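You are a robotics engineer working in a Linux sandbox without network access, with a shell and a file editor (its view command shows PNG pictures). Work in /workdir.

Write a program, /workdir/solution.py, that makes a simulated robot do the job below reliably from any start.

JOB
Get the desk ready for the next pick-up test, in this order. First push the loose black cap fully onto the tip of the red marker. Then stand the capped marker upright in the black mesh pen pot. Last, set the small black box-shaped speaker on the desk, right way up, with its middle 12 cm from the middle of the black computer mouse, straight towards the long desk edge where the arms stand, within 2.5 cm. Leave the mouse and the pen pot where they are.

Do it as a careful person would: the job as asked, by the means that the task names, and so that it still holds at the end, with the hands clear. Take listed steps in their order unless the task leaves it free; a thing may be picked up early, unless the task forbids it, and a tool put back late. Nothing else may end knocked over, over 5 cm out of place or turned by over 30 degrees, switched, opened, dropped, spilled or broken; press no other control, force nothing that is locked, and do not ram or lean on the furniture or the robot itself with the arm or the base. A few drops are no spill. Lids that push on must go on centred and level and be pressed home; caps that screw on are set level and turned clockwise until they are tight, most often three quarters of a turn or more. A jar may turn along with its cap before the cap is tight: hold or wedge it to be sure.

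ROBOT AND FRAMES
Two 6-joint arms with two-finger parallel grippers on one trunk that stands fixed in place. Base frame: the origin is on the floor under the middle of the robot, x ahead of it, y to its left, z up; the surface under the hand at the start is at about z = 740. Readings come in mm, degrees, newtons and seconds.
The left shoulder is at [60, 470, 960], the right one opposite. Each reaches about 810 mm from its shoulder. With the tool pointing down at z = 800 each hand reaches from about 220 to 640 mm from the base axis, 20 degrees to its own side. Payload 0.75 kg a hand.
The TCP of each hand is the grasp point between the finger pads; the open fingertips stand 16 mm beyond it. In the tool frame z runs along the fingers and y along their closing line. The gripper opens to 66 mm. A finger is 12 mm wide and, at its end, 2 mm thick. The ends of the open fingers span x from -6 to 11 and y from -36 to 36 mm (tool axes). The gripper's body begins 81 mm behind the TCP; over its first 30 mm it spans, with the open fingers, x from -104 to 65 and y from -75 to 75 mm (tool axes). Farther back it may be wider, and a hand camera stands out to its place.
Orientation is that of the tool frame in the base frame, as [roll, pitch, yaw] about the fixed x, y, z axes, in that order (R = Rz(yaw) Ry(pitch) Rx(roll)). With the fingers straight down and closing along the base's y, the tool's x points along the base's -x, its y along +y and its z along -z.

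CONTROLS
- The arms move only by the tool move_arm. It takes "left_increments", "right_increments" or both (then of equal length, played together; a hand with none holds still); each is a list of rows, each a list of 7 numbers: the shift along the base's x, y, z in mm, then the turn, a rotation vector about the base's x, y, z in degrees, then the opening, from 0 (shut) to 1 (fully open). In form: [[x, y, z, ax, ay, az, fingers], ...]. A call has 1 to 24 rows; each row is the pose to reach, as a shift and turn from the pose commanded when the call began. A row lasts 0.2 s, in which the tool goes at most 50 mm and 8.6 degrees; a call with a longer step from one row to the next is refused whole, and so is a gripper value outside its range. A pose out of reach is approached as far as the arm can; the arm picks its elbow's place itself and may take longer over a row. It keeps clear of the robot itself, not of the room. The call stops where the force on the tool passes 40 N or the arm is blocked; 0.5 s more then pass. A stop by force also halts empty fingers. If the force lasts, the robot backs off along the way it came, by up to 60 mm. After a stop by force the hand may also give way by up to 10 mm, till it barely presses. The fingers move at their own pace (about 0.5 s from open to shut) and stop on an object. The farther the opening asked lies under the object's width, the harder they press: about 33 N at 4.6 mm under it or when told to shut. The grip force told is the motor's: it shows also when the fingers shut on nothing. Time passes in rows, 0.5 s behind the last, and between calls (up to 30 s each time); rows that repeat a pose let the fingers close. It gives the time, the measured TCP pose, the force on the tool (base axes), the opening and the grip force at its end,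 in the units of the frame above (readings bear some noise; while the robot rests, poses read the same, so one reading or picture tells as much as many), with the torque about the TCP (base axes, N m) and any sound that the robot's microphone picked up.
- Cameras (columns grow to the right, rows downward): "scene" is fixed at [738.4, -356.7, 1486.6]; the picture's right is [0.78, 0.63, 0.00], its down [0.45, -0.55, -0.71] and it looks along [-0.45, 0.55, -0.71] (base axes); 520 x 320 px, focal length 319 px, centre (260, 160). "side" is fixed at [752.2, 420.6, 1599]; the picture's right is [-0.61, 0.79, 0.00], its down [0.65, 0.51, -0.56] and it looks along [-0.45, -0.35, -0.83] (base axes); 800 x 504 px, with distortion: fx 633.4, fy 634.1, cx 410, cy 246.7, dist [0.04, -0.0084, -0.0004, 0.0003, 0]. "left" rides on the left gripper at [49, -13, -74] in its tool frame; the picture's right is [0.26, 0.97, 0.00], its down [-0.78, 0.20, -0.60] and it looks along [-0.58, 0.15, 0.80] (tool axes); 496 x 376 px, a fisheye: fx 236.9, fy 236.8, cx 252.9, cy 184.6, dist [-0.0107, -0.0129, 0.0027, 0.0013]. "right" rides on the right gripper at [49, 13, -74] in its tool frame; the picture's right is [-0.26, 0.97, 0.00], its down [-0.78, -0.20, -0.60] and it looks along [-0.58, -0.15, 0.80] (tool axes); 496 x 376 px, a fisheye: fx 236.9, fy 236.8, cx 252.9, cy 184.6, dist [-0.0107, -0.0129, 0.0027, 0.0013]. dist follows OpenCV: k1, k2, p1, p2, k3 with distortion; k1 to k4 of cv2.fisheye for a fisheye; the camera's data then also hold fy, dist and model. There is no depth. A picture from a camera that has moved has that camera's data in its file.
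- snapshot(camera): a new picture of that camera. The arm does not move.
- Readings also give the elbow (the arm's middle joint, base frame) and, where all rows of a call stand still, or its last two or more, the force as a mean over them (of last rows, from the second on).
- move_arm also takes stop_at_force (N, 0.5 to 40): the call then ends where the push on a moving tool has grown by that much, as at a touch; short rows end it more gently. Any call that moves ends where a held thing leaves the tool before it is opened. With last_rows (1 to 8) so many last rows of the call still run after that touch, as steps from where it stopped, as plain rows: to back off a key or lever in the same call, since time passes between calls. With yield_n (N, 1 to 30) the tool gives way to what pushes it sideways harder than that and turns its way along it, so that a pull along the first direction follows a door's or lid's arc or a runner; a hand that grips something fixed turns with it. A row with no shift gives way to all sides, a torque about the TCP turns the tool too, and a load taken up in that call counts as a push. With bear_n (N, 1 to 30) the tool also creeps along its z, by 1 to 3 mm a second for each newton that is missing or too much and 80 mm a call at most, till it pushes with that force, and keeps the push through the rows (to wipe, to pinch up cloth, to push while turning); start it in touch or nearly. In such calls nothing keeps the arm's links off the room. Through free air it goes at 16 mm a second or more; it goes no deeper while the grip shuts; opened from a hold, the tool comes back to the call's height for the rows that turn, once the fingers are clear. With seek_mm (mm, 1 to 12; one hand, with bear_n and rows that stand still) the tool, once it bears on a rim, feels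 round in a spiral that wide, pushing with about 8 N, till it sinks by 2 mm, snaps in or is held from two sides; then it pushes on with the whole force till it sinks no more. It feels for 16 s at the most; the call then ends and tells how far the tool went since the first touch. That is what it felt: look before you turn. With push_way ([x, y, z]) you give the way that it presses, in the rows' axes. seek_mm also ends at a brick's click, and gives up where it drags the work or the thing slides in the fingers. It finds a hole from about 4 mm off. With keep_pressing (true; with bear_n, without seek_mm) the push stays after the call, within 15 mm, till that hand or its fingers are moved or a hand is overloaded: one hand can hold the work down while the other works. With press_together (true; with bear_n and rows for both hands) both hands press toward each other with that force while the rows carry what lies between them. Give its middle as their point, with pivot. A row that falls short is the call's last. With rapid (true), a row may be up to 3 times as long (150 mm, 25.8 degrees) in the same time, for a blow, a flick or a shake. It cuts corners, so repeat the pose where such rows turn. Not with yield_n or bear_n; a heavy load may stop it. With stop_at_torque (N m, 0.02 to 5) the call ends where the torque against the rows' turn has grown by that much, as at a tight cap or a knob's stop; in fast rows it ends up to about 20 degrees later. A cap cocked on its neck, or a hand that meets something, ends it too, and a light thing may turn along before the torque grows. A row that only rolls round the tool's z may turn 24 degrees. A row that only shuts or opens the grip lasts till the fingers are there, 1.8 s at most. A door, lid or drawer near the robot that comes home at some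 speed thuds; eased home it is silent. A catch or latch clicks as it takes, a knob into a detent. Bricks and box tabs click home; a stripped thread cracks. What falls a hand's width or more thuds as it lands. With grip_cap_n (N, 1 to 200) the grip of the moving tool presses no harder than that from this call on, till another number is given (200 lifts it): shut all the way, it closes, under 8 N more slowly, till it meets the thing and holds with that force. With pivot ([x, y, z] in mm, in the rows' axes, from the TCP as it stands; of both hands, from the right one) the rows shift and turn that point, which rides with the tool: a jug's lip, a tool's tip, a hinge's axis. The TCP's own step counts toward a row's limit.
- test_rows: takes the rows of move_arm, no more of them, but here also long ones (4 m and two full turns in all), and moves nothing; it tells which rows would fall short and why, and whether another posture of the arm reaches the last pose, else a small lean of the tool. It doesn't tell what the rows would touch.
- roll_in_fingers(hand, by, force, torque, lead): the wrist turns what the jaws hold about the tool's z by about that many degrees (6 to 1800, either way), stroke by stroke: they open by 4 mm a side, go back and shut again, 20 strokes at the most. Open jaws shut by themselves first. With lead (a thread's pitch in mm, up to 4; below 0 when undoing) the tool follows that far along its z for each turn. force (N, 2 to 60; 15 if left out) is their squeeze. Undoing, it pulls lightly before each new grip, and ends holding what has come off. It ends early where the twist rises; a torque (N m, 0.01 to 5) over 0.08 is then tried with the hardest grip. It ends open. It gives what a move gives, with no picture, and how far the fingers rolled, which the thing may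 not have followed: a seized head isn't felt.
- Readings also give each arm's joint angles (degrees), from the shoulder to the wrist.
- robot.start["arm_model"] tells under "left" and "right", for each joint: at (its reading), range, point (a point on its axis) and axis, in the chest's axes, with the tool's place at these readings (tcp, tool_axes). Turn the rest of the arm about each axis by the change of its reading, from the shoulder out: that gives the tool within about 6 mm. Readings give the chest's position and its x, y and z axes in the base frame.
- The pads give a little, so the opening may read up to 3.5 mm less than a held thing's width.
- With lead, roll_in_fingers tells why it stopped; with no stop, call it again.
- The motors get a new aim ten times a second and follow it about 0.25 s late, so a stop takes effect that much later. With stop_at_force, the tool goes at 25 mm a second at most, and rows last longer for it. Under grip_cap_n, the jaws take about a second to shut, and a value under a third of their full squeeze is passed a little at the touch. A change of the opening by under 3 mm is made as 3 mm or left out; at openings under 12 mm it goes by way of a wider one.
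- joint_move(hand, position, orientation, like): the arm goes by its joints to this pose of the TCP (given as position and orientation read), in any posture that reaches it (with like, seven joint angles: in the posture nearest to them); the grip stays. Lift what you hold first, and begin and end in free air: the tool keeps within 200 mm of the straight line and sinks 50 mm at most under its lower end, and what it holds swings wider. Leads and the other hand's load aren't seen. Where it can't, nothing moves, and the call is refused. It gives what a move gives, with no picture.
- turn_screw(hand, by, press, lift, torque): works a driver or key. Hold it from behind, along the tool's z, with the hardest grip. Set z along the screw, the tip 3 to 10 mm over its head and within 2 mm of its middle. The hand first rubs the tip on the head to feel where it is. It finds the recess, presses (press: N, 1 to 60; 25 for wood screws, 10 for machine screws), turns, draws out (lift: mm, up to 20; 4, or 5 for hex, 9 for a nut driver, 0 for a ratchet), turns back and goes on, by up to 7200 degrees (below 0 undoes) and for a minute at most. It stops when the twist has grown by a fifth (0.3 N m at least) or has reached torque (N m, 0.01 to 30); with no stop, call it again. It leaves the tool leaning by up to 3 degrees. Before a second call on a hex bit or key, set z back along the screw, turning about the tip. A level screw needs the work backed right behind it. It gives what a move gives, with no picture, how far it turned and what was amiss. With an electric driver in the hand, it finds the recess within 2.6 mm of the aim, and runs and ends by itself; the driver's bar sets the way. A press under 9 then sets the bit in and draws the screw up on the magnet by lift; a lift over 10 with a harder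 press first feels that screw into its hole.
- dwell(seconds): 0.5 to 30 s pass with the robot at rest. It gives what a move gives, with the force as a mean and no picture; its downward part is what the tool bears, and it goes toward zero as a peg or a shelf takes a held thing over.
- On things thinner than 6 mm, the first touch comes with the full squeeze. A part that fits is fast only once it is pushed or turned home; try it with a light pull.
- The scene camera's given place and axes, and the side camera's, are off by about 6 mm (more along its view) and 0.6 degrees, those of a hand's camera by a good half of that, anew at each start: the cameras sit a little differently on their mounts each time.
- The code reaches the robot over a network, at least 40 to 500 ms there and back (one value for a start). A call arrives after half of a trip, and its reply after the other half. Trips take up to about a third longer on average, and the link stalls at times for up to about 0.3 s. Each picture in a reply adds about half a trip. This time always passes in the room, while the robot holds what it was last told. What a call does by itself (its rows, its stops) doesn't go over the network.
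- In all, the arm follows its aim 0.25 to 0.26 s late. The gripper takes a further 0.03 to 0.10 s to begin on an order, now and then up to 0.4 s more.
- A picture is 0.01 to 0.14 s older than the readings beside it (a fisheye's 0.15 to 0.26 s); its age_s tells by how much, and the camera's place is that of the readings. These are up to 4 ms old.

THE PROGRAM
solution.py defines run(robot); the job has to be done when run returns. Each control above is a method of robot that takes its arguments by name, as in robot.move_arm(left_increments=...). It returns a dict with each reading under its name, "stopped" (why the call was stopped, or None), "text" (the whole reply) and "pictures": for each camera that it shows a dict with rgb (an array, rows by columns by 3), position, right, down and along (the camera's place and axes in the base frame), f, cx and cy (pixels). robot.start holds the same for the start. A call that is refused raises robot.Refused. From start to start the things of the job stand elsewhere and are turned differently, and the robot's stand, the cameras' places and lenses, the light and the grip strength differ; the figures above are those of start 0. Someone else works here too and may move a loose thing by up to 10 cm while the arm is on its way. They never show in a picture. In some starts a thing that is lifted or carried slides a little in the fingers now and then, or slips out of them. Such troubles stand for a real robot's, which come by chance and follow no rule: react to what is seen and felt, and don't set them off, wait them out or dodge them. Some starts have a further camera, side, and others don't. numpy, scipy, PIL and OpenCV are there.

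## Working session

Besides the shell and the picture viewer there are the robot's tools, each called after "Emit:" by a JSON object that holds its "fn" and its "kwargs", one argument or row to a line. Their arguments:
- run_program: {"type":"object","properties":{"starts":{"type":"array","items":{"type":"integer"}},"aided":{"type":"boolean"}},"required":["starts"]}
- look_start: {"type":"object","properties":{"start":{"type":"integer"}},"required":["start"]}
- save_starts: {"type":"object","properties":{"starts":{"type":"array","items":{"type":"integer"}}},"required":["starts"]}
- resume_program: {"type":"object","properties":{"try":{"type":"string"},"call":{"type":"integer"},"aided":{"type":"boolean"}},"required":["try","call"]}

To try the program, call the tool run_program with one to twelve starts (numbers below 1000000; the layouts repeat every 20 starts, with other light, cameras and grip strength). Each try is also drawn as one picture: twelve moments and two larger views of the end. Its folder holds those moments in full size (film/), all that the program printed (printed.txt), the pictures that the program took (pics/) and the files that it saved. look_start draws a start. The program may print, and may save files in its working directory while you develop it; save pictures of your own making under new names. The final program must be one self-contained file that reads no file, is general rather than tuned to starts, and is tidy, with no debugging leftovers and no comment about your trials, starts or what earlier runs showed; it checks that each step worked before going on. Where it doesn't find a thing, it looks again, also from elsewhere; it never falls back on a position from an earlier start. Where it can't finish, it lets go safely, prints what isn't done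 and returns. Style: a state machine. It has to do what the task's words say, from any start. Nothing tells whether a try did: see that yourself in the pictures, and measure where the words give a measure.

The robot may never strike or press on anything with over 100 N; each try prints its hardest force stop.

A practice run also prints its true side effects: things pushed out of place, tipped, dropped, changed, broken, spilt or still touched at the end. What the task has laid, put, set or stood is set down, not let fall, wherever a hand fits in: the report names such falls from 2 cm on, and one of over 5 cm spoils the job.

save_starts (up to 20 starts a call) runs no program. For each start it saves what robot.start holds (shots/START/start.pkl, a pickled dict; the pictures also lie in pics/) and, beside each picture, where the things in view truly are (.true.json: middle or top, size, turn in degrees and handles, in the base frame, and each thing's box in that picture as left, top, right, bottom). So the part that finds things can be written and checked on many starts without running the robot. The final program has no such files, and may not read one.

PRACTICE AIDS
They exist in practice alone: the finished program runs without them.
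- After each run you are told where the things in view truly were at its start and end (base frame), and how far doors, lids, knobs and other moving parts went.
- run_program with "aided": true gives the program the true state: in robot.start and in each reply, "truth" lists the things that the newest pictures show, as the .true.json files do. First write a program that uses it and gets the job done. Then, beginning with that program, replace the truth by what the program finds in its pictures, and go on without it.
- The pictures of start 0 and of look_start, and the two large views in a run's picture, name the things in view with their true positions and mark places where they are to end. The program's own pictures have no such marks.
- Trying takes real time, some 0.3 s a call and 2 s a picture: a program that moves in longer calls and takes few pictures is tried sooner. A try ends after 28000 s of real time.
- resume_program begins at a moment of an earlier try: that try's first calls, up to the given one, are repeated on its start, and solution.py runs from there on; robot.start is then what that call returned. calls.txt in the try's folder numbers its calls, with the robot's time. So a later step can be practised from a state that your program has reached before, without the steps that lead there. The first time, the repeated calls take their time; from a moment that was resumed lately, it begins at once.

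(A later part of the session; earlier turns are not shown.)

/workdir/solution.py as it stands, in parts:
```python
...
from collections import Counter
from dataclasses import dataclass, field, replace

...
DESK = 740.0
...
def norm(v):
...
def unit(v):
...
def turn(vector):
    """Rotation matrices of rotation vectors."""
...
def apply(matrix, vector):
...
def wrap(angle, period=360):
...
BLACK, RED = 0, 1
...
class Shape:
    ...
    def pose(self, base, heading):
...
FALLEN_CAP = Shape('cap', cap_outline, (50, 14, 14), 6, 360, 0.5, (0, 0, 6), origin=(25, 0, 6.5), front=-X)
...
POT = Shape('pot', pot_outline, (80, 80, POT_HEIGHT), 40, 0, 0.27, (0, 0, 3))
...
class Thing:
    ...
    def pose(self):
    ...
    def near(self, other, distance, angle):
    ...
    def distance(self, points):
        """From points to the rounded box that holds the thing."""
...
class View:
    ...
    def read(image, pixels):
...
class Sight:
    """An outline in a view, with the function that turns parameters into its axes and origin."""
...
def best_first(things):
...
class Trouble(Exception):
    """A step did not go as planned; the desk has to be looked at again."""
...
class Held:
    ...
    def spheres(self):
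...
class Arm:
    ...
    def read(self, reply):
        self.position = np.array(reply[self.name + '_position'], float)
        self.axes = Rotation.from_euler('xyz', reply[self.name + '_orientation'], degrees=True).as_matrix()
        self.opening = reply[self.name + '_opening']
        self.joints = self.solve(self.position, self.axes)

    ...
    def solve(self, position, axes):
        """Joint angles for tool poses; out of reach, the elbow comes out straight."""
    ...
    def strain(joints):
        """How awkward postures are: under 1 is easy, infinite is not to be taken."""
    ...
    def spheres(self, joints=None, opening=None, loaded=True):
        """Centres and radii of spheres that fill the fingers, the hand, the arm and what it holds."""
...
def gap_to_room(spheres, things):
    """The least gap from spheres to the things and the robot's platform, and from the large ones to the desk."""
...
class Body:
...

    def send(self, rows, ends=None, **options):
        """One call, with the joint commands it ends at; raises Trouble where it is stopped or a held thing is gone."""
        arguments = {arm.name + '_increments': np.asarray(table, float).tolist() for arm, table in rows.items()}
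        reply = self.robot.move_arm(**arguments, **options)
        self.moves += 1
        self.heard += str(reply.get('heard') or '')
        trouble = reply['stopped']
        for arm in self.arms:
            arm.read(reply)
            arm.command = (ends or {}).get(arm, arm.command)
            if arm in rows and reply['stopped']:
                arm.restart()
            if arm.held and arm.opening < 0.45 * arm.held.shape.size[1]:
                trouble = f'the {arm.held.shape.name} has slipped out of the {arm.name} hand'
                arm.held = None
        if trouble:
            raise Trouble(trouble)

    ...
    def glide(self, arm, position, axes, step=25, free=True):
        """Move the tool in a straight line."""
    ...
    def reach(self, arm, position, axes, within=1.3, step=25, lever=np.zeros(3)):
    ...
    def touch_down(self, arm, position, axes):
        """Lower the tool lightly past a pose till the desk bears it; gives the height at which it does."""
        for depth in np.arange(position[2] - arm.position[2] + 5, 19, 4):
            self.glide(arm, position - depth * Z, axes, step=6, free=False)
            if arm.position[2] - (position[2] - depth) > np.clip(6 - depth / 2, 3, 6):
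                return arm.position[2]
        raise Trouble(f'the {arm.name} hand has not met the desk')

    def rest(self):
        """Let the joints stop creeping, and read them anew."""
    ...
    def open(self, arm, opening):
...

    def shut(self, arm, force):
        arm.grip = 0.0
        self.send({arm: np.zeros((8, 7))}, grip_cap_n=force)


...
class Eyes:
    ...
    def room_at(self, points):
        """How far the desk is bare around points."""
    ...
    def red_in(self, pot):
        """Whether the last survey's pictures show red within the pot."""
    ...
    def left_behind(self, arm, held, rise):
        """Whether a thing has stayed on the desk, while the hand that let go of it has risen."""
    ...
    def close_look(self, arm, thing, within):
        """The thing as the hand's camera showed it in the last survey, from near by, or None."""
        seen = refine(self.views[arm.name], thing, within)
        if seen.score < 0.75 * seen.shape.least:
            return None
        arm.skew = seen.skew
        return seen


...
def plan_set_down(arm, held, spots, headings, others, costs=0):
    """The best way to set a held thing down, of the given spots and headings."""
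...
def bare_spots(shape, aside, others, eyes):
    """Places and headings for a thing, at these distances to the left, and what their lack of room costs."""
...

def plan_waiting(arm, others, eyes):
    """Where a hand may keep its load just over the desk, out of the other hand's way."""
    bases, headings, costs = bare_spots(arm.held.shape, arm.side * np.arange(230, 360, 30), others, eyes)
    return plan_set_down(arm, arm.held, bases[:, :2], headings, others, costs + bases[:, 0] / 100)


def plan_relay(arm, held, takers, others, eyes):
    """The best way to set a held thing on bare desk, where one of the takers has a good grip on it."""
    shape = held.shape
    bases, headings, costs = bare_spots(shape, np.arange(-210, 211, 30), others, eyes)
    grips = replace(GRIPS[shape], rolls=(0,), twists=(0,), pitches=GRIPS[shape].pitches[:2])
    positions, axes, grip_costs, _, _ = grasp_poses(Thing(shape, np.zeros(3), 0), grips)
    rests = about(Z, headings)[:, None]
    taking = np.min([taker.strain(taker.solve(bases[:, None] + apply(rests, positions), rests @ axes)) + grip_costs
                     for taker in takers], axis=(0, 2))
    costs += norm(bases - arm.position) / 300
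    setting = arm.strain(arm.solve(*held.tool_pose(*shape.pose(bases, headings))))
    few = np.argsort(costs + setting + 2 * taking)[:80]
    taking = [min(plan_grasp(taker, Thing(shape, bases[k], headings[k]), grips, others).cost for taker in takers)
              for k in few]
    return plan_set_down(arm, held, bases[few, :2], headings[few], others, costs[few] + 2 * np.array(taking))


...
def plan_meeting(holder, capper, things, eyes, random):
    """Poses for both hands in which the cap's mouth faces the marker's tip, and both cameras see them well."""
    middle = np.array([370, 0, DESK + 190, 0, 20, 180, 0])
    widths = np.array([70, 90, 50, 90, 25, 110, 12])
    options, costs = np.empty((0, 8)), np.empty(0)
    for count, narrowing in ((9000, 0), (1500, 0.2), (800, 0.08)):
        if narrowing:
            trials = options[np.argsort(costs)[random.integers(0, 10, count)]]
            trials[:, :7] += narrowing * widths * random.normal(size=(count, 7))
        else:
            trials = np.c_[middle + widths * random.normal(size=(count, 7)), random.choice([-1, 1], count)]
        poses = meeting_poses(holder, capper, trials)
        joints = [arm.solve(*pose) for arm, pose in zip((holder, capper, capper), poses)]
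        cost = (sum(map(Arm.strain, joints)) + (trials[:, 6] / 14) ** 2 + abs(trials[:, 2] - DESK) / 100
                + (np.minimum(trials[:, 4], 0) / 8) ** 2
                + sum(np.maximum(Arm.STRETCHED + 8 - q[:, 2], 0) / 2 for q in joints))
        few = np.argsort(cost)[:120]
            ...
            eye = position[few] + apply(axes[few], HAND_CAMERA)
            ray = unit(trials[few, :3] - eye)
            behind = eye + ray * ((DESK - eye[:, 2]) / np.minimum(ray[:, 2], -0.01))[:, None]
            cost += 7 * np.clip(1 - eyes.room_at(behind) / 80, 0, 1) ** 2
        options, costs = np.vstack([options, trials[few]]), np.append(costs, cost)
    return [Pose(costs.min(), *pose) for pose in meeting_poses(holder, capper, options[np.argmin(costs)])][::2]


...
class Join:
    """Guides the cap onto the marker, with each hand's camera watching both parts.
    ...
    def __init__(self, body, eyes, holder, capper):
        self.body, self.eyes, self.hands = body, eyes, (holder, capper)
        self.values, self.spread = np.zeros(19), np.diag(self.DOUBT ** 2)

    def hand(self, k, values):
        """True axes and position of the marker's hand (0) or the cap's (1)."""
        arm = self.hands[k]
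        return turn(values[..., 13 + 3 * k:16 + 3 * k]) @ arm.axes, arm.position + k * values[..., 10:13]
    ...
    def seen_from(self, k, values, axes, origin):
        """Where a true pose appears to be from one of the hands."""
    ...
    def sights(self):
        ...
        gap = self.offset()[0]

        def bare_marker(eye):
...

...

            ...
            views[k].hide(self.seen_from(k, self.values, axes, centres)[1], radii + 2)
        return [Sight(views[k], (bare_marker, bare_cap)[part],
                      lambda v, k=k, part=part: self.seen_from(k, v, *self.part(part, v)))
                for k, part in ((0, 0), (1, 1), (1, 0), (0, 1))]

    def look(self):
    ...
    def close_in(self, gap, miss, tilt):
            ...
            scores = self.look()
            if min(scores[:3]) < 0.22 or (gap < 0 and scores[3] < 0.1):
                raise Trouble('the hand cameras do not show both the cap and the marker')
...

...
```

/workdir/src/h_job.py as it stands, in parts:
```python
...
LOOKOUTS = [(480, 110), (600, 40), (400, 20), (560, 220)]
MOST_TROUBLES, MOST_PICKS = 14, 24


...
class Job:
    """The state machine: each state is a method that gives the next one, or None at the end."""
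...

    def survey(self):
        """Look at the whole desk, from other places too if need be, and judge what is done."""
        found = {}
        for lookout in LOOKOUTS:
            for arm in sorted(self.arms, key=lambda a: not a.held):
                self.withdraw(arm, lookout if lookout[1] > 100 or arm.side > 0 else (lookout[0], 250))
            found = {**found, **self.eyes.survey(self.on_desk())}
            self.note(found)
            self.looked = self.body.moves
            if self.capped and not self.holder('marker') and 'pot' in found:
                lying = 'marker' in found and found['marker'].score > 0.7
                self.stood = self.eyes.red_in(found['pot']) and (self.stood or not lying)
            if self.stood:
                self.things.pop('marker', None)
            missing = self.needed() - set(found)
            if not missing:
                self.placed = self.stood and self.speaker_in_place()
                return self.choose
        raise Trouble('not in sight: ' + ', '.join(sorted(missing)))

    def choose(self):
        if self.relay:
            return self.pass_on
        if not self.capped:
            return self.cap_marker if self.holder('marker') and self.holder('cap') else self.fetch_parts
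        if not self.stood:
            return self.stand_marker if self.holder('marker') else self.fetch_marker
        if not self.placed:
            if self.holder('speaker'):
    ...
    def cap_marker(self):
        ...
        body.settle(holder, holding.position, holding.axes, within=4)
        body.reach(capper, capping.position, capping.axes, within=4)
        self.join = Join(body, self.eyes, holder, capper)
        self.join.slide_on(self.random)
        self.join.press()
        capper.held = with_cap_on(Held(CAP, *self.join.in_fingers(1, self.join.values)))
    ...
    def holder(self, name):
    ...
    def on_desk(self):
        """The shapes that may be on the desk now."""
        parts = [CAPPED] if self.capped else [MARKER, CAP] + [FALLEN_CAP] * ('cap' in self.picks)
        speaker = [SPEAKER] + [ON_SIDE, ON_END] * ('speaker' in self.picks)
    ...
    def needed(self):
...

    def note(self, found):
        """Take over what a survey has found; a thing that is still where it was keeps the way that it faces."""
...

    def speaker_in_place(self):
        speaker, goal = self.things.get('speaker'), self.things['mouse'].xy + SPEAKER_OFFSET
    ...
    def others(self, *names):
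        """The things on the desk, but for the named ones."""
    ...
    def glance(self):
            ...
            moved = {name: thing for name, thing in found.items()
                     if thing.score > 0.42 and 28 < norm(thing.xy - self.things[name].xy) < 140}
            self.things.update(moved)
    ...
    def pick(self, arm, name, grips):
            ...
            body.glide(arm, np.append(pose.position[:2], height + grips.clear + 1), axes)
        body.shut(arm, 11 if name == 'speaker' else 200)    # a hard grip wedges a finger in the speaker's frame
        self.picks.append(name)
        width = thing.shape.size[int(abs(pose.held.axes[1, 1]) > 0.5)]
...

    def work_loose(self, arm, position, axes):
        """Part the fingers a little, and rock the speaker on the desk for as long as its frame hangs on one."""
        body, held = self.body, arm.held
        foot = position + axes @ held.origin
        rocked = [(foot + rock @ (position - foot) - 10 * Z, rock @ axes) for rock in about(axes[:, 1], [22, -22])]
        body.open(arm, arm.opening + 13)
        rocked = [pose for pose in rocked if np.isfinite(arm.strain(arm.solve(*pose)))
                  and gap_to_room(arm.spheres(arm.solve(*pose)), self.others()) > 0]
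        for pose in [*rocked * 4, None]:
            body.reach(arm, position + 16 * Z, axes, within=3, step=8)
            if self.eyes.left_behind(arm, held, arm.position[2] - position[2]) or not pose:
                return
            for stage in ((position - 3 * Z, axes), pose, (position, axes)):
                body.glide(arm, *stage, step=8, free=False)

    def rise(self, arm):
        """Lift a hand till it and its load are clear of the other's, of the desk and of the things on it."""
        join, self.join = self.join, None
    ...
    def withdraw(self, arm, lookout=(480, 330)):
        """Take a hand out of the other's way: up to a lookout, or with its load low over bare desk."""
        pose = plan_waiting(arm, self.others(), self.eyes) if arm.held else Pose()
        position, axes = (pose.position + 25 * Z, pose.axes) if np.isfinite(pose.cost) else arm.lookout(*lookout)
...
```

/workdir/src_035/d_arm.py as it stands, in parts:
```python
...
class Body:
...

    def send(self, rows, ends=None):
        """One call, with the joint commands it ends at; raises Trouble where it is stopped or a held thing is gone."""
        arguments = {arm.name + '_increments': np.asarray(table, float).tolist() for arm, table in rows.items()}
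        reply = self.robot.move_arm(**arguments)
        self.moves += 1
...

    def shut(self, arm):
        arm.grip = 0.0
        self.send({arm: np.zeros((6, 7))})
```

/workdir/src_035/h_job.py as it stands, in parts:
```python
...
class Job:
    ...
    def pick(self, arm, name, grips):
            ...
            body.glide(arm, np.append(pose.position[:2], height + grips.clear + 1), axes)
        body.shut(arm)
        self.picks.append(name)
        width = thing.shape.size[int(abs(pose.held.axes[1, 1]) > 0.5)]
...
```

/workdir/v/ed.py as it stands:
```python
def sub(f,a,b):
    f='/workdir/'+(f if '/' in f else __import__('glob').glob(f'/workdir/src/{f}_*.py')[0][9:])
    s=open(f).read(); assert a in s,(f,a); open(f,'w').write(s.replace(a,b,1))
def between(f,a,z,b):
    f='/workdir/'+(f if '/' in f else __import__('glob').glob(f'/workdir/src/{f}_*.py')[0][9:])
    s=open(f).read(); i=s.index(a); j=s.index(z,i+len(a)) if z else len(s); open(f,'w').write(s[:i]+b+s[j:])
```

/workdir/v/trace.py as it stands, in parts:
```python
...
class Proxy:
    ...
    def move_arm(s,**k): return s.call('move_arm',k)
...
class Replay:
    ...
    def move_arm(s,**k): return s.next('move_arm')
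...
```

```bash
cd /workdir; python3 - <<'E'
exec(open('v/ed.py').read())
# full grip again
sub('d',"def send(self, rows, ends=None, **options):","def send(self, rows, ends=None):")
sub('d',"self.robot.move_arm(**arguments, **options)","self.robot.move_arm(**arguments)")
sub('d',"""    def shut(self, arm, force):
        arm.grip = 0.0
        self.send({arm: np.zeros((8, 7))}, grip_cap_n=force)""","""    def shut(self, arm):
        arm.grip = 0.0
        self.send({arm: np.zeros((6, 7))})""")
sub('h',"        body.shut(arm, 11 if name == 'speaker' else 200)    # a hard grip wedges a finger in the speaker's frame\n","        body.shut(arm)\n")
# touch
sub('d',"        self.opening = reply[self.name + '_opening']\n","        self.opening, self.force = reply[self.name + '_opening'], reply[self.name + '_wrist_force']\n")
sub('d',"""            if arm.position[2] - (position[2] - depth) > np.clip(6 - depth / 2, 3, 6):
""","""            short = arm.position[2] - (position[2] - depth)
            if short > np.clip(6 - depth / 2, 3, 6) and (arm.force[2] > 6.5 or short > 14 or depth > 5):
""")
# work loose
between('h',"    def work_loose(self","    def rise(self",'''    def work_loose(self, arm, position, axes):
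        """Part the fingers a little, and rock the speaker on the desk for as long as its frame hangs on one."""
        body, held, across = self.body, arm.held, axes[:, 1]
        foot, along = position + axes @ held.origin, np.cross(across, Z)
        rocks = turn([22 * across, -12 * along, 20 * Z, -22 * across, 12 * along, -20 * Z, 12 * across, -12 * across])
        positions, tools = foot + apply(rocks, position - foot), rocks @ axes
        body.open(arm, arm.opening + 13)
        joints = arm.solve(positions, tools)
        free = np.isfinite(arm.strain(joints)) & (gap_to_room(arm.spheres(joints), self.others()) > -2)
        for rocked, tool in [*zip(positions[free], tools[free]), (position, axes)] * 5:
            body.reach(arm, position + 16 * Z, axes, within=3, step=8)
            if self.eyes.left_behind(arm, held, arm.position[2] - position[2]):
                return
            for stage in ((position - 3 * Z, axes), (rocked - 10 * Z, tool), (position, axes)):
                body.glide(arm, *stage, step=8, free=False)

''')
# survey
between('h',"    def survey(self):","    def choose(self):",'''    def survey(self):
        """Look at the whole desk, from other places too if need be, and judge what is done."""
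        found, doubtful = {}, {}
        for lookout in LOOKOUTS:
            for arm in sorted(self.arms, key=lambda a: not a.held):
                self.withdraw(arm, lookout if lookout[1] > 100 or arm.side > 0 else (lookout[0], 250))
            for name, thing in self.eyes.survey(self.on_desk()).items():
                if thing.score > 0.55 or (name in self.things and norm(thing.xy - self.things[name].xy) < FARTHEST_MOVE):
                    found[name] = self.note(thing)
                else:
                    doubtful[name] = best_first([thing, doubtful.get(name, thing)])[0]
            self.looked = self.body.moves
            if self.capped and not self.holder('marker') and 'pot' in found:
                lying = 'marker' in found and found['marker'].score > 0.7
                self.stood = self.eyes.red_in(found['pot']) and (self.stood or not lying)
            if self.stood:
                self.things.pop('marker', None)
            if self.needed() <= set(found):
                break
        hidden = set(self.things) if any(arm.held for arm in self.arms) else set()      # behind a waiting hand
        for name in sorted(self.needed() - set(found) - hidden):
            if name not in doubtful:
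                raise Trouble(f'the {name} is not in sight')
            self.note(doubtful[name])
        self.placed = self.stood and self.speaker_in_place()
        return self.choose

''')
between('h',"    def note(self, found):","    def speaker_in_place(self):",'''    def note(self, thing):
        """Take over a sighting; a thing that is still where it was keeps the way that it faces."""
        known = self.things.get(thing.shape.name)
        if known and known.near(thing, 30, 30):
            thing.heading = known.heading + wrap(thing.heading - known.heading, thing.shape.period or 360)
        self.things[thing.shape.name] = thing
        return thing

''')
sub('h',"MOST_TROUBLES, MOST_PICKS = 14, 24\n","FARTHEST_MOVE = 140     # of a thing that someone else shifts\nMOST_TROUBLES, MOST_PICKS = 14, 24\n")
sub('h',"norm(thing.xy - self.things[name].xy) < 140}","norm(thing.xy - self.things[name].xy) < FARTHEST_MOVE}")
sub('h',"[FALLEN_CAP] * ('cap' in self.picks)","[FALLEN_CAP] * bool(self.troubles or 'cap' in self.picks)")
sub('h',"plan_waiting(arm, self.others(), self.eyes) if","plan_waiting(arm, lookout[0] - 190, self.others(), self.eyes) if")
between('f',"def plan_waiting(","def plan_relay(",'''def plan_waiting(arm, ahead, others, eyes):
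    """Where a hand may keep its load just over the desk, out of the other hand's way and about so far ahead."""
    bases, headings, costs = bare_spots(arm.held.shape, arm.side * np.arange(230, 360, 30), others, eyes)
    return plan_set_down(arm, arm.held, bases[:, :2], headings, others, costs + abs(bases[:, 0] - ahead) / 100)


''')
sub('e',"if seen.score < 0.75 * seen.shape.least:","if seen.score < (0.2 if seen.shape is POT else 0.5):")
# meeting background
sub('f',"""            ray = unit(trials[few, :3] - eye)
            behind = eye + ray * ((DESK - eye[:, 2]) / np.minimum(ray[:, 2], -0.01))[:, None]
            cost += 7 * np.clip(1 - eyes.room_at(behind) / 80, 0, 1) ** 2
""","""            ray = unit(trials[few, :3] - eye)
            behind = eye + ray * ((DESK + np.c_[[0, 40, 80]] - eye[:, 2]) / np.minimum(ray[:, 2], -0.01))[..., None]
            room = np.min([eyes.room_at(behind[0]), *[thing.distance(behind).min(0) for thing in things]], axis=0)
            cost += 7 * np.clip(1 - room / 80, 0, 1) ** 2
""")
# join: the dark background
sub('g',"""        self.values, self.spread = np.zeros(19), np.diag(self.DOUBT ** 2)
""","""        self.values, self.spread = np.zeros(19), np.diag(self.DOUBT ** 2)
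        body.rest()
        dark = eyes.view(holder.name).maps[BLACK]       # before the cap comes: what might be taken for it
        self.light_behind = cv2.dilate(dark, np.ones((5, 5))) < 0.5
""")
sub('g',"""        return [Sight(views[k], (bare_marker, bare_cap)[part],
                      lambda v, k=k, part=part: self.seen_from(k, v, *self.part(part, v)))
                for k, part in ((0, 0), (1, 1), (1, 0), (0, 1))]
""","""        for_cap = copy(views[0])
        for_cap.open = for_cap.open * self.light_behind
        return [Sight(view, (bare_marker, bare_cap)[part],
                      lambda v, k=k, part=part: self.seen_from(k, v, *self.part(part, v)))
                for view, k, part in ((views[0], 0, 0), (views[1], 1, 1), (views[1], 1, 0), (for_cap, 0, 1))]
""")
sub('a',"from dataclasses import","from copy import copy\nfrom dataclasses import")
sub('g',"if min(scores[:3]) < 0.22 or (gap < 0 and scores[3] < 0.1):","if min(scores[:2]) < 0.22 or scores[2] < (0.1 if gap > 20 else 0.22) or (gap < 0 and scores[3] < 0.1):")
sub('h',"""        body.reach(capper, capping.position, capping.axes, within=4)
        self.join = Join(body, self.eyes, holder, capper)
""","""        self.join = Join(body, self.eyes, holder, capper)
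        body.reach(capper, capping.position, capping.axes, within=4)
""")
E
cat > dev/x14.py <<'E'
RESUME=[('035_start41',270),('035_start46',267)]
_l=Job.let_go
def let_go(s,arm,pose,o):
    _l(s,arm,pose,o)
    if pose.held.shape.name=='speaker': raise Exception('done')
Job.let_go=let_go
E
mkdir -p /tmp/s; cp src_035/*.py /tmp/s/; python3 - <<'E'
s=open('/workdir/src/h_job.py').read(); new=s[s.index("    def work_loose(self"):s.index("    def rise(self")]
o=open('/tmp/s/h_job.py').read(); open('/tmp/s/h_job.py','w').write(o[:o.index("    def work_loose(self")]+new+o[o.index("    def rise(self"):])
E
cat /tmp/s/[a-z]_*.py v/trace.py dev/x14.py > solution.py
```

```text
(no output)
```

Emit:
{"fn": "resume_program", "kwargs": {
  "try": "035_start41",
  "call": 270,
  "aided": true
}}

```text
start 41: the program ran to its end; ended at 485 s after 17 calls; force stops 0; side effects: none; picture: runs/039_start41/film.png
truly, at the start (base frame, mm): red marker middle [413.0, 0.0, 746.0], turned -90.0 degrees; pen pot middle [437.0, 79.0, 789.0], turned 167.0 degrees; small speaker middle [646.0, 113.0, 750.0], turned 170.0 degrees; desk top [595.0, -350.0, 740.0], turned -90.0 degrees; computer mouse middle [505.0, -84.0, 760.0], turned -89.0 degrees; red marker cap middle [500.0, -20.0, 765.0], turned -90.0 degrees; main mouse button middle [531.0, -71.0, 763.0], turned to -0.0 degrees (shut 0.0, open 2.0); menu mouse button middle [535.0, -96.0, 762.0], turned to -0.0 degrees (shut 0.0, open 2.0); scroll wheel middle [536.0, -83.0, 761.0], turned to -0.0 degrees (shut 0.0, open 360.0); mouse mat middle [520.0, 320.0, 742.0], turned -87.0 degrees
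truly, at the end (base frame, mm): red marker middle [431.0, 56.0, 807.0], turned -95.0 degrees; pen pot middle [437.0, 79.0, 789.0], turned 167.0 degrees; small speaker middle [388.0, -83.0, 750.0], turned 145.0 degrees; desk top [595.0, -350.0, 740.0], turned -90.0 degrees; computer mouse middle [505.0, -84.0, 760.0], turned -89.0 degrees; red marker cap middle [428.0, 46.0, 856.0], turned -95.0 degrees; main mouse button middle [531.0, -71.0, 763.0], turned to -0.0 degrees (shut 0.0, open 2.0); scroll wheel middle [536.0, -83.0, 761.0], turned to -0.0 degrees (shut 0.0, open 360.0); menu mouse button middle [535.0, -96.0, 762.0], turned to -0.0 degrees (shut 0.0, open 2.0); usb cable middle [665.0, -235.0, 747.0]; small usb plug middle [592.0, -362.0, 772.0], turned -2.0 degrees; wide tape strip middle [551.0, -526.0, 740.0], turned -90.0 degrees; plain tape flag middle [578.0, -552.0, 781.0], turned -107.0 degrees; wired breadboard middle [526.0, -594.0, 744.0], turned -70.0 degrees; input tape flag middle [583.0, -614.0, 817.0], turned -92.0 degrees; green circuit board middle [626.0, -443.0, 769.0], turned -92.0 degrees
truly, parts that move: main mouse button turns from 0 (shut) to 2 (open) degrees: -0 at the start, -0 to -0 on the way, -0 at the end; menu mouse button turns from 0 (shut) to 2 (open) degrees: -0 at the start, -0 to -0 on the way, -0 at the end; scroll wheel turns from 0 (shut) to 360 (open) degrees: -0 at the start, -0 to -0 on the way, -0 at the end; alt key slides from 0 (shut) to 2 (open) mm: -0 at the start, -0 to -0 on the way, -0 at the end; menu key slides from 0 (shut) to 2 (open) mm: -0 at the start, -0 to -0 on the way, -0 at the end; fn key slides from 0 (shut) to 2 (open) mm: -0 at the start, -0 to -0 on the way, -0 at the end; ctrl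 key slides from 0 (shut) to 2 (open) mm: -0 at the start, -0 to -0 on the way, -0 at the end; space key slides from 0 (shut) to 2 (open) mm: -0 at the start, -0 to -0 on the way, -0 at the end
done
```

Emit:
{"fn": "resume_program", "kwargs": {
  "try": "035_start46",
  "call": 267,
  "aided": true
}}

```text
start 46: the program ran to its end; ended at 489 s after 8 calls; force stops 0; side effects: none; picture: runs/040_start46/film.png
truly, at the start (base frame, mm): red marker middle [413.0, 50.0, 746.0], turned -90.0 degrees; pen pot middle [291.0, 280.0, 789.0], turned -48.0 degrees; small speaker middle [495.0, 214.0, 750.0], turned 103.0 degrees; desk top [595.0, -300.0, 740.0], turned -90.0 degrees; computer mouse middle [641.0, -59.0, 760.0], turned -89.0 degrees; red marker cap middle [500.0, 30.0, 765.0], turned -90.0 degrees; main mouse button middle [667.0, -45.0, 763.0], turned to -0.0 degrees (shut 0.0, open 2.0); menu mouse button middle [671.0, -70.0, 762.0], turned to -0.0 degrees (shut 0.0, open 2.0); scroll wheel middle [672.0, -57.0, 761.0], turned to -0.0 degrees (shut 0.0, open 360.0); small usb plug middle [592.0, -312.0, 772.0], turned -2.0 degrees; usb cable middle [665.0, -185.0, 747.0]
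truly, at the end (base frame, mm): red marker middle [312.0, 288.0, 807.0], turned 19.0 degrees; pen pot middle [291.0, 280.0, 789.0], turned -48.0 degrees; small speaker middle [517.0, -58.0, 750.0], turned 122.0 degrees; desk top [595.0, -300.0, 740.0], turned -90.0 degrees; computer mouse middle [641.0, -59.0, 760.0], turned -89.0 degrees; main mouse button middle [667.0, -45.0, 763.0], turned to -0.0 degrees (shut 0.0, open 2.0); scroll wheel middle [672.0, -57.0, 761.0], turned to -0.0 degrees (shut 0.0, open 360.0); menu mouse button middle [671.0, -70.0, 762.0], turned to -0.0 degrees (shut 0.0, open 2.0); usb cable middle [665.0, -185.0, 747.0]; small usb plug middle [592.0, -312.0, 772.0], turned -2.0 degrees; down arrow key middle [820.0, -20.0, 760.0], slid to -0.0 (shut 0.0, open 2.0); forward arrow key middle [821.0, -39.0, 760.0], slid to -0.0 (shut 0.0, open 2.0); back arrow key middle [820.0, -1.0, 760.0], slid to -0.0 (shut 0.0, open 2.0); second ctrl key middle [825.0, 18.0, 760.0], slid to -0.0 (shut 0.0, open 2.0); up arrow key middle [830.0, -20.0, 760.0], slid to -0.0 (shut 0.0, open 2.0); page down key middle [830.0, -39.0, 760.0], slid to -0.0 (shut 0.0, open 2.0)
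truly, parts that move: main mouse button turns from 0 (shut) to 2 (open) degrees: -0 at the start, -0 to -0 on the way, -0 at the end; menu mouse button turns from 0 (shut) to 2 (open) degrees: -0 at the start, -0 to -0 on the way, -0 at the end; scroll wheel turns from 0 (shut) to 360 (open) degrees: -0 at the start, -0 to -0 on the way, -0 at the end; ctrl key slides from 0 (shut) to 2 (open) mm: -0 at the start, -0 to -0 on the way, -0 at the end; fn key slides from 0 (shut) to 2 (open) mm: -0 at the start, -0 to -0 on the way, -0 at the end; menu key slides from 0 (shut) to 2 (open) mm: -0 at the start, -0 to -0 on the way, -0 at the end; second charger bay slides from 0 (shut) to 0 (open) mm: -0 at the start, -0 to -0 on the way, -0 at the end; alt key slides from 0 (shut) to 2 (open) mm: -0 at the start, -0 to -0 on the way, -0 at the end
cap_marker: the cap does not come into line with the marker
done
```

```bash
cd /workdir; for r in 039 040; do sed -n '/== place_speaker/,$p' runs/$r*/trace.txt | grep -v seen | cut -c1-170; done
```

```text
[251 400s] == place_speaker
[263 416s]    in_fingers [(0.77, array([ 1. , -0.7, -2.8,  0.4, -0.6])), (0.81, array([-0.5, -0.8, -3.9,  0.9, -2.2]))]
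[270 428s]    touch 2.4 [-0.9, 0.1, 9.3]
[275 464s]    in_fingers [(0.66, array([-0. , -6.5,  0.3,  2.3, -0.8])), (0.33, array([  2.5,  -7.2, -15.9,  -0.8,   0.4]))]
[280 470s]    in_fingers [(0.67, array([-0.8, -6.5, -0.1,  1.2, -1.5])), (0.38, array([ -2. ,  -7.9, -17.6,  -1.6,  -0.8]))]
[285 482s]    in_fingers [(0.16, array([-1. , -0.6,  0.1, -0. , -0.2])), (0.73, array([  2.1,  -0.4, -17.8,  -2.2,   3.6]))]
!! done
[246 411s] == place_speaker
[257 423s]    in_fingers [(0.87, array([-4.2, -0.2, -3.6,  4.3, -0.4])), (0.6, array([-4.9, -0.1, -0.4, 31. , -0.8]))]
[267 443s]    touch -2.3 [0.0, 0.2, 5.4]
[273 482s]    in_fingers [(0.11, array([1.6, 1.1, 0.9, 1.8, 1.3])), (0.64, array([  1.9,   2.4, -14.5,  -3.8,   1.4]))]
!! done
```

```bash
cd /workdir && cat mk.sh && wc src/*.py && ./mk.sh && tail -5 solution.py && ls runs | tail -5
```

```text
#!/bin/bash
# mk.sh [final]
cd /workdir; cat src/[a-z]_*.py > solution.py; [ "$1" = final ] || cat v/trace.py >> solution.py; python3 -c "import ast;ast.parse(open('solution.py').read())"
   72   223  1825 src/a_head.py
  184  1064  7977 src/b_shapes.py
  199  1352 10638 src/c_vision.py
  360  2503 19134 src/d_arm.py
  186  1206 10857 src/e_eyes.py
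  233  1697 12583 src/f_plan.py
  165  1071  8751 src/g_join.py
  412  2164 20260 src/h_job.py
 1811 11280 92025 total
    try:
        JOB=Job(P); JOB.run(); print(len(P.log),'calls, picks',JOB.picks,'pecks',sum('stroke -19' in l for l in LINES))
    except Exception: print(traceback.format_exc()[-420:] if "done" not in traceback.format_exc()[-9:] else "done")
    finally:
        if type(robot).__name__!='Replay': pickle.dump(P.log,open('log.pkl','wb')); open('trace.txt','w').write('\n'.join(LINES)+'\n')
038_start46
038_start47
038_start54
039_start41
040_start46
```

```bash
cd /workdir && cat src/h_job.py
```

```text
# ---------------------------------------------------------------- the job

SPEAKER_OFFSET = np.array([-120.0, 0])      # from the mouse, towards the desk's edge at the robot
LOOKOUTS = [(480, 110), (600, 40), (400, 20), (560, 220)]
FARTHEST_MOVE = 140     # of a thing that someone else shifts
MOST_TROUBLES, MOST_PICKS = 14, 24


@dataclass
class Route:
    """How a thing gets into a hand: `arm` takes it, and sets it down for the `takers` if there are any."""
    cost: float
    name: str
    arm: Arm
    grips: Grips
    takers: list = None


class Job:
    """The state machine: each state is a method that gives the next one, or None at the end."""

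    def __init__(self, robot):
        self.robot = robot
        self.body = Body(robot)
        self.arms = self.body.arms
        self.eyes = Eyes(self.body)
        self.random = np.random.default_rng(0)
        self.things, self.picks = {}, []
        self.misses = []        # the arms and grips with which a pick has failed
        self.troubles = Counter()   # by the state in which they came
        self.looked = 0         # the number of moves made when the desk was last seen
        self.join = None        # while the cap is being put on
        self.relay = None       # an arm that is to set its load down, and the arms that are to take it
        self.deliveries = 0     # how often the speaker has been set down before the mouse
        self.capped = self.stood = self.placed = False

    def run(self):
        state = self.begin
        while state:
            try:
                state = state()
            except (Trouble, self.robot.Refused) as trouble:
                print(f'{state.__name__}: {trouble}')
                self.troubles[state.__name__] += 1
                hopeful = sum(self.troubles.values()) < MOST_TROUBLES and len(self.picks) < MOST_PICKS
                state = self.recover if hopeful else self.give_up
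        steps = {'capping the marker': self.capped, 'standing the marker in the pot': self.stood,
                 'setting the speaker down before the mouse': self.placed}
        undone = [step for step, done in steps.items() if not done]
        print('Not done: ' + '; '.join(undone) if undone else 'The desk is ready.')

    # ---- states

    def begin(self):
        pictures = self.robot.start['pictures']
        for arm in self.arms:
            self.eyes.calibrate(arm, pictures[arm.name])
        self.things = self.eyes.survey(self.on_desk(), pictures)
        return self.survey if self.needed() - set(self.things) else self.choose

    def survey(self):
        """Look at the whole desk, from other places too if need be, and judge what is done."""
        found, doubtful = {}, {}
        for lookout in LOOKOUTS:
            for arm in sorted(self.arms, key=lambda a: not a.held):
                self.withdraw(arm, lookout if lookout[1] > 100 or arm.side > 0 else (lookout[0], 250))
            for name, thing in self.eyes.survey(self.on_desk()).items():
                if thing.score > 0.55 or (name in self.things and norm(thing.xy - self.things[name].xy) < FARTHEST_MOVE):
                    found[name] = self.note(thing)
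                else:
                    doubtful[name] = best_first([thing, doubtful.get(name, thing)])[0]
            self.looked = self.body.moves
            if self.capped and not self.holder('marker') and 'pot' in found:
                lying = 'marker' in found and found['marker'].score > 0.7
                self.stood = self.eyes.red_in(found['pot']) and (self.stood or not lying)
            if self.stood:
                self.things.pop('marker', None)
            if self.needed() <= set(found):
                break
        hidden = set(self.things) if any(arm.held for arm in self.arms) else set()      # behind a waiting hand
        for name in sorted(self.needed() - set(found) - hidden):
            if name not in doubtful:
                raise Trouble(f'the {name} is not in sight')
            self.note(doubtful[name])
        self.placed = self.stood and self.speaker_in_place()
        return self.choose

    def choose(self):
        if self.relay:
            return self.pass_on
        if not self.capped:
            return self.cap_marker if self.holder('marker') and self.holder('cap') else self.fetch_parts
        if not self.stood:
            return self.stand_marker if self.holder('marker') else self.fetch_marker
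        if not self.placed:
            if self.holder('speaker'):
                return self.place_speaker
            return self.fetch_speaker if self.things['speaker'].shape is SPEAKER else self.turn_speaker
        return None

    def fetch_parts(self):
        """Take the next step towards having the marker in one hand and the cap in the other."""
        plans = []
        for holder, capper in (self.arms, self.arms[::-1]):
            if self.holder('marker') in (None, holder) and self.holder('cap') in (None, capper):
                plans.append([self.route(name, [arm], sequel) for name, arm, sequel in (
                    ('marker', holder, lambda arm, held: 0),
                    ('cap', capper, lambda arm, held: self.standing(arm, with_cap_on(held)).cost)) if not arm.held])
        routes = min(plans, key=lambda plan: sum(route.cost for route in plan))
        return self.take(min(routes, key=lambda route: not route.takers))

    def fetch_marker(self):
        return self.take(self.route('marker', self.arms, lambda arm, held: self.standing(arm, held).cost))

    def fetch_speaker(self):
        return self.take(self.route('speaker', self.arms, lambda arm, held: self.delivery(arm, held).cost))

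    def turn_speaker(self):
        """Give a speaker that has fallen over a quarter turn towards upright."""
        route = self.route('speaker', self.arms, lambda arm, held: self.relaying(arm, tipped_up(held), self.arms).cost)
        self.take(route)
        if not route.takers:
            route.arm.held = tipped_up(route.arm.held)
            self.relay = route.arm, self.arms
        return self.choose

    def pass_on(self):
        """Set a thing on bare desk, where it can be taken with a better grip."""
        arm, takers = self.relay
        self.put_aside(arm, takers)
        self.relay = None
        return self.survey

    def cap_marker(self):
        body, holder, capper = self.body, self.holder('marker'), self.holder('cap')
        for arm in self.arms:
            self.eyes.check_hold(arm)
            if not arm.held.fit_for_capping():
                self.relay = arm, [arm]
                return self.choose
        holding, capping = plan_meeting(holder, capper, self.others(), self.eyes, self.random)
        if not np.isfinite(holding.cost):
            raise Trouble('the hands cannot meet')
        self.travel(capper, capping.position - 50 * capping.axes @ capper.held.axes[:, 0], capping.axes)
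        self.travel(holder, holding.position, holding.axes)
        self.glance()
        body.settle(holder, holding.position, holding.axes, within=4)
        self.join = Join(body, self.eyes, holder, capper)
        body.reach(capper, capping.position, capping.axes, within=4)
        self.join.slide_on(self.random)
        self.join.press()
        capper.held = with_cap_on(Held(CAP, *self.join.in_fingers(1, self.join.values)))
        self.capped, self.join = True, None
        body.open(holder, 40)
        body.glide(holder, holder.position - 55 * holder.axes[:, 2], holder.axes)
        self.eyes.check_hold(capper)
        return self.choose

    def stand_marker(self):
        body, arm = self.body, self.holder('marker')
        self.withdraw(body.other(arm))
        pose = self.standing(arm, arm.held)
        if not np.isfinite(pose.cost):
            self.relay = arm, [body.other(arm)]
            return self.choose
        outward, failures = unit(pose.axes[:, 2] * [1, 1, 0]), self.troubles['stand_marker']
        behind = 125 * Z - 120 * outward + 40 * (-1) ** failures * np.cross(Z, outward)
        nod = max(np.degrees(np.arccos(-pose.axes[2, 2])) - 35, 0)     # brings the pot into the hand camera's view
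        self.travel(arm, pose.position + behind, pose.axes @ about(Y, nod))
        self.eyes.check_hold(arm)
        pot = self.look_closely(arm, 'pot', 9, needed=failures < 3)
        pose = self.feasible(self.standing(arm, arm.held, pose.axes), 'pot')
        foot = pose.position + pose.axes @ (arm.held.origin - MARKER_LENGTH * arm.held.axes[:, 0])
        for height in (118, 50):
            body.reach(arm, pose.position + np.append(pot.xy - foot[:2], height), arm.as_read(pose.axes), within=3)
        self.look_closely(arm, 'pot', 6, needed=False)
        pose = self.feasible(self.standing(arm, arm.held, pose.axes), 'pot')
        body.reach(arm, pose.position + 14 * Z, arm.as_read(pose.axes), within=3)
        self.let_go(arm, pose, 40)
        self.stood = True
        return self.survey

    def place_speaker(self):
        arm = self.holder('speaker')
        pose = self.delivery(arm, arm.held)
        if not np.isfinite(pose.cost):
            self.relay = arm, [self.body.other(arm)]
            return self.choose
        self.deliveries += 1
        self.set_down(arm, pose)
        return self.survey

    def recover(self):
        """Get the hands into free air."""
        for arm in self.arms:
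            self.rise(arm)
        return self.survey

    def give_up(self):
        """Set down what the hands hold, as low as can be, and take them away."""
        for arm in self.arms:
            for step in (self.rise, self.put_aside, self.withdraw):
                try:
                    step(arm)
                except (Trouble, self.robot.Refused) as trouble:
                    print(f'give_up: {trouble}')

    # ---- what is where

    def holder(self, name):
        return next((arm for arm in self.arms if arm.held and arm.held.shape.name == name), None)

    def on_desk(self):
        """The shapes that may be on the desk now."""
        parts = [CAPPED] if self.capped else [MARKER, CAP] + [FALLEN_CAP] * bool(self.troubles or 'cap' in self.picks)
        speaker = [SPEAKER] + [ON_SIDE, ON_END] * ('speaker' in self.picks)
        return [shape for shape in [MOUSE, POT] + speaker + parts if not self.holder(shape.name)]

    def needed(self):
        return {shape.name for shape in self.on_desk()} - ({'marker'} if self.stood else set())

    def note(self, thing):
        """Take over a sighting; a thing that is still where it was keeps the way that it faces."""
        known = self.things.get(thing.shape.name)
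        if known and known.near(thing, 30, 30):
            thing.heading = known.heading + wrap(thing.heading - known.heading, thing.shape.period or 360)
        self.things[thing.shape.name] = thing
        return thing

    def speaker_in_place(self):
        speaker, goal = self.things.get('speaker'), self.things['mouse'].xy + SPEAKER_OFFSET
        return bool(speaker) and speaker.shape is SPEAKER and norm(speaker.xy - goal) < min(10 + 2 * self.deliveries, 20)

    def others(self, *names):
        """The things on the desk, but for the named ones."""
        return [replace(thing, shape=FULL_POT) if name == 'pot' and self.stood else thing
                for name, thing in self.things.items() if name not in names]

    def glance(self):
        """Make sure that nobody has moved a thing while the hands were on their way."""
        if self.looked < self.body.moves:
            self.looked = self.body.moves
            found = self.eyes.survey([thing.shape for thing in self.things.values()])
            moved = {name: thing for name, thing in found.items()
                     if thing.score > 0.42 and 28 < norm(thing.xy - self.things[name].xy) < FARTHEST_MOVE}
            self.things.update(moved)
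            if moved:
                raise Trouble('moved meanwhile: ' + ', '.join(moved))

    def look_closely(self, arm, name, within, needed=True):
        """See where a thing is from a hand; the others are taken to be as far from where they were seen."""
        self.glance()
        thing = self.eyes.close_look(arm, self.things[name], within)
        if thing is None and needed:
            raise Trouble(f'the {name} is not where it was')
        thing = thing or self.things[name]
        shift = np.append(np.clip(thing.xy - self.things[name].xy, -15, 15), 0)
        self.things = {key: replace(other, base=other.base + shift) for key, other in self.things.items()}
        self.things[name] = thing
        return thing

    # ---- plans

    @staticmethod
    def feasible(pose, goal):
        if not np.isfinite(pose.cost):
            raise Trouble(f'the hand cannot get at the {goal}')
        return pose

    def standing(self, arm, held, like=None):
        return plan_standing(arm, held, self.things['pot'], self.others('pot', 'marker', 'cap'), like)

    def delivery(self, arm, held):
        return plan_delivery(arm, held, self.things['mouse'].xy + SPEAKER_OFFSET, self.others('speaker'))

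    def relaying(self, arm, held, takers):
        return plan_relay(arm, held, takers, self.others(held.shape.name), self.eyes)

    def route(self, name, arms, sequel):
        """The cheapest way to get a thing into one of some hands, counting the cost of what follows."""
        thing, others = self.things[name], self.others(name)
        routes, sequels = [], {}
        for arm in arms:
            for grips in grip_sets(thing.shape):
                pose = plan_grasp(arm, thing, grips, others)
                following = sequel(arm, pose.held)
                sequels[arm] = min(following, sequels.get(arm, np.inf))
                routes.append(Route(pose.cost + following, name, arm, grips))
        least = min(sequels.values())
        for arm in self.arms:
            cost = plan_grasp(arm, thing, any_grips(thing.shape), others).cost + 6 * bool(arm.held)
            routes.append(Route(cost + least + 7 + 4 * self.picks.count(name), name, arm, any_grips(thing.shape),
                                [taker for taker in arms if sequels[taker] < least + 2]))
        return min(routes, key=lambda route: route.cost + 4 * self.misses.count((route.arm, route.grips)))

    # ---- moves

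    def travel(self, arm, position, axes):
        self.glance()
        self.body.travel(arm, position, axes, self.others())

    def take(self, route):
        arm = self.feasible(route, route.name).arm
        if len(self.picks) >= MOST_PICKS:
            raise Trouble('too many attempts')
        self.put_aside(arm)
        self.withdraw(self.body.other(arm))
        self.misses.append((arm, route.grips))
        self.pick(arm, route.name, route.grips)
        self.misses.pop()
        self.relay = route.takers and (arm, route.takers)
        return self.choose

    def pick(self, arm, name, grips):
        """Close in on a thing, looking at it twice on the way, and lift it."""
        body = self.body
        pose = self.feasible(plan_grasp(arm, self.things[name], grips, self.others(name)), name)
        arm.grip = grips.opening / FULL_OPENING
        self.travel(arm, pose.back(100), arm.as_read(pose.axes))
        for within, distance in zip((9, 6), (55, 22) if name == 'speaker' else (38, 12)):
            thing = self.look_closely(arm, name, within)
            pose = self.feasible(plan_grasp(arm, thing, grips, self.others(name), pose.axes), name)
            body.reach(arm, pose.back(distance), arm.as_read(pose.axes), within=1 + distance / 12)
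        axes = arm.as_read(pose.axes)
        if grips.clear > 8:
            body.reach(arm, pose.position, axes, step=8)
        else:
            body.reach(arm, pose.position + (11 if name == 'speaker' else 6) * Z, axes, step=8)
            if name != 'speaker':
                body.open(arm, 19)
            height = body.touch_down(arm, pose.position - grips.clear * Z, axes)
            body.glide(arm, np.append(pose.position[:2], height + grips.clear + 1), axes)
        body.shut(arm)
        self.picks.append(name)
        width = thing.shape.size[int(abs(pose.held.axes[1, 1]) > 0.5)]
        if not width - 5 < arm.opening < width + 2.5:
            body.open(arm, grips.opening)
            raise Trouble(f'the fingers have not closed properly on the {name}')
        arm.held = pose.held
        del self.things[name]
        body.glide(arm, arm.position + 25 * Z, arm.axes, step=12)

    def put_aside(self, arm, takers=None):
        """Set what a hand holds on bare desk."""
        if arm.held:
            self.withdraw(self.body.other(arm))
            pose = self.feasible(self.relaying(arm, arm.held, takers or [arm]), 'bare desk')
            self.set_down(arm, pose)

    def set_down(self, arm, pose):
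        """Carry a thing to where it would lie in a pose of the tool, however it sits in the fingers by then."""
        shape = pose.held.shape
        axes, origin = pose.axes @ pose.held.axes, pose.position + pose.axes @ pose.held.origin
        self.travel(arm, pose.position + 30 * Z, arm.as_read(pose.axes))
        self.glance()
        self.eyes.check_hold(arm)
        pose = self.feasible(plan_levelling(arm, axes, origin, self.others()), 'desk')
        self.body.reach(arm, pose.position + 16 * Z, arm.as_read(pose.axes), within=2, step=12)
        self.let_go(arm, pose, GRIPS[shape].opening)
        rest = axes @ shape.axes.T
        self.things[shape.name] = Thing(shape, origin - rest @ shape.origin, np.degrees(np.arctan2(rest[1, 0], rest[0, 0])))

    def let_go(self, arm, pose, opening):
        """Lower a held thing till it is borne, open the fingers and draw the hand back."""
        body, axes = self.body, arm.as_read(pose.axes)
        position = np.append(pose.position[:2], body.touch_down(arm, pose.position, axes))
        body.glide(arm, position, axes, free=False)
        if pose.held.shape.name == 'speaker':
            self.work_loose(arm, position, axes)
        body.open(arm, opening)
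        body.glide(arm, arm.position - 55 * arm.axes[:, 2] + 5 * Z, arm.axes, step=15)

    def work_loose(self, arm, position, axes):
        """Part the fingers a little, and rock the speaker on the desk for as long as its frame hangs on one."""
        body, held, across = self.body, arm.held, axes[:, 1]
        foot, along = position + axes @ held.origin, np.cross(across, Z)
        rocks = turn([22 * across, -12 * along, 20 * Z, -22 * across, 12 * along, -20 * Z, 12 * across, -12 * across])
        positions, tools = foot + apply(rocks, position - foot), rocks @ axes
        body.open(arm, arm.opening + 13)
        joints = arm.solve(positions, tools)
        free = np.isfinite(arm.strain(joints)) & (gap_to_room(arm.spheres(joints), self.others()) > -2)
        for rocked, tool in [*zip(positions[free], tools[free]), (position, axes)] * 5:
            body.reach(arm, position + 16 * Z, axes, within=3, step=8)
            if self.eyes.left_behind(arm, held, arm.position[2] - position[2]):
                return
            for stage in ((position - 3 * Z, axes), (rocked - 10 * Z, tool), (position, axes)):
                body.glide(arm, *stage, step=8, free=False)

    def rise(self, arm):
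        """Lift a hand till it and its load are clear of the other's, of the desk and of the things on it."""
        join, self.join = self.join, None
        if join:
            join.draw_apart()
        centres, radii = arm.spheres()
        for lift in range(0, 150, 10):
            spheres = centres + lift * Z, radii
            if min(gap_to_room(spheres, self.others()), (spheres[0][:, 2] - radii).min() - DESK) > 20:
                break
        if lift:
            self.body.glide(arm, arm.position + lift * Z, arm.axes, step=15)

    def withdraw(self, arm, lookout=(480, 330)):
        """Take a hand out of the other's way: up to a lookout, or with its load low over bare desk."""
        pose = plan_waiting(arm, lookout[0] - 190, self.others(), self.eyes) if arm.held else Pose()
        position, axes = (pose.position + 25 * Z, pose.axes) if np.isfinite(pose.cost) else arm.lookout(*lookout)
        if norm(position - arm.position) > 30:
            arm.grip = 0 if arm.held else 1
            self.travel(arm, position, axes)


def run(robot):
    Job(robot).run()
```

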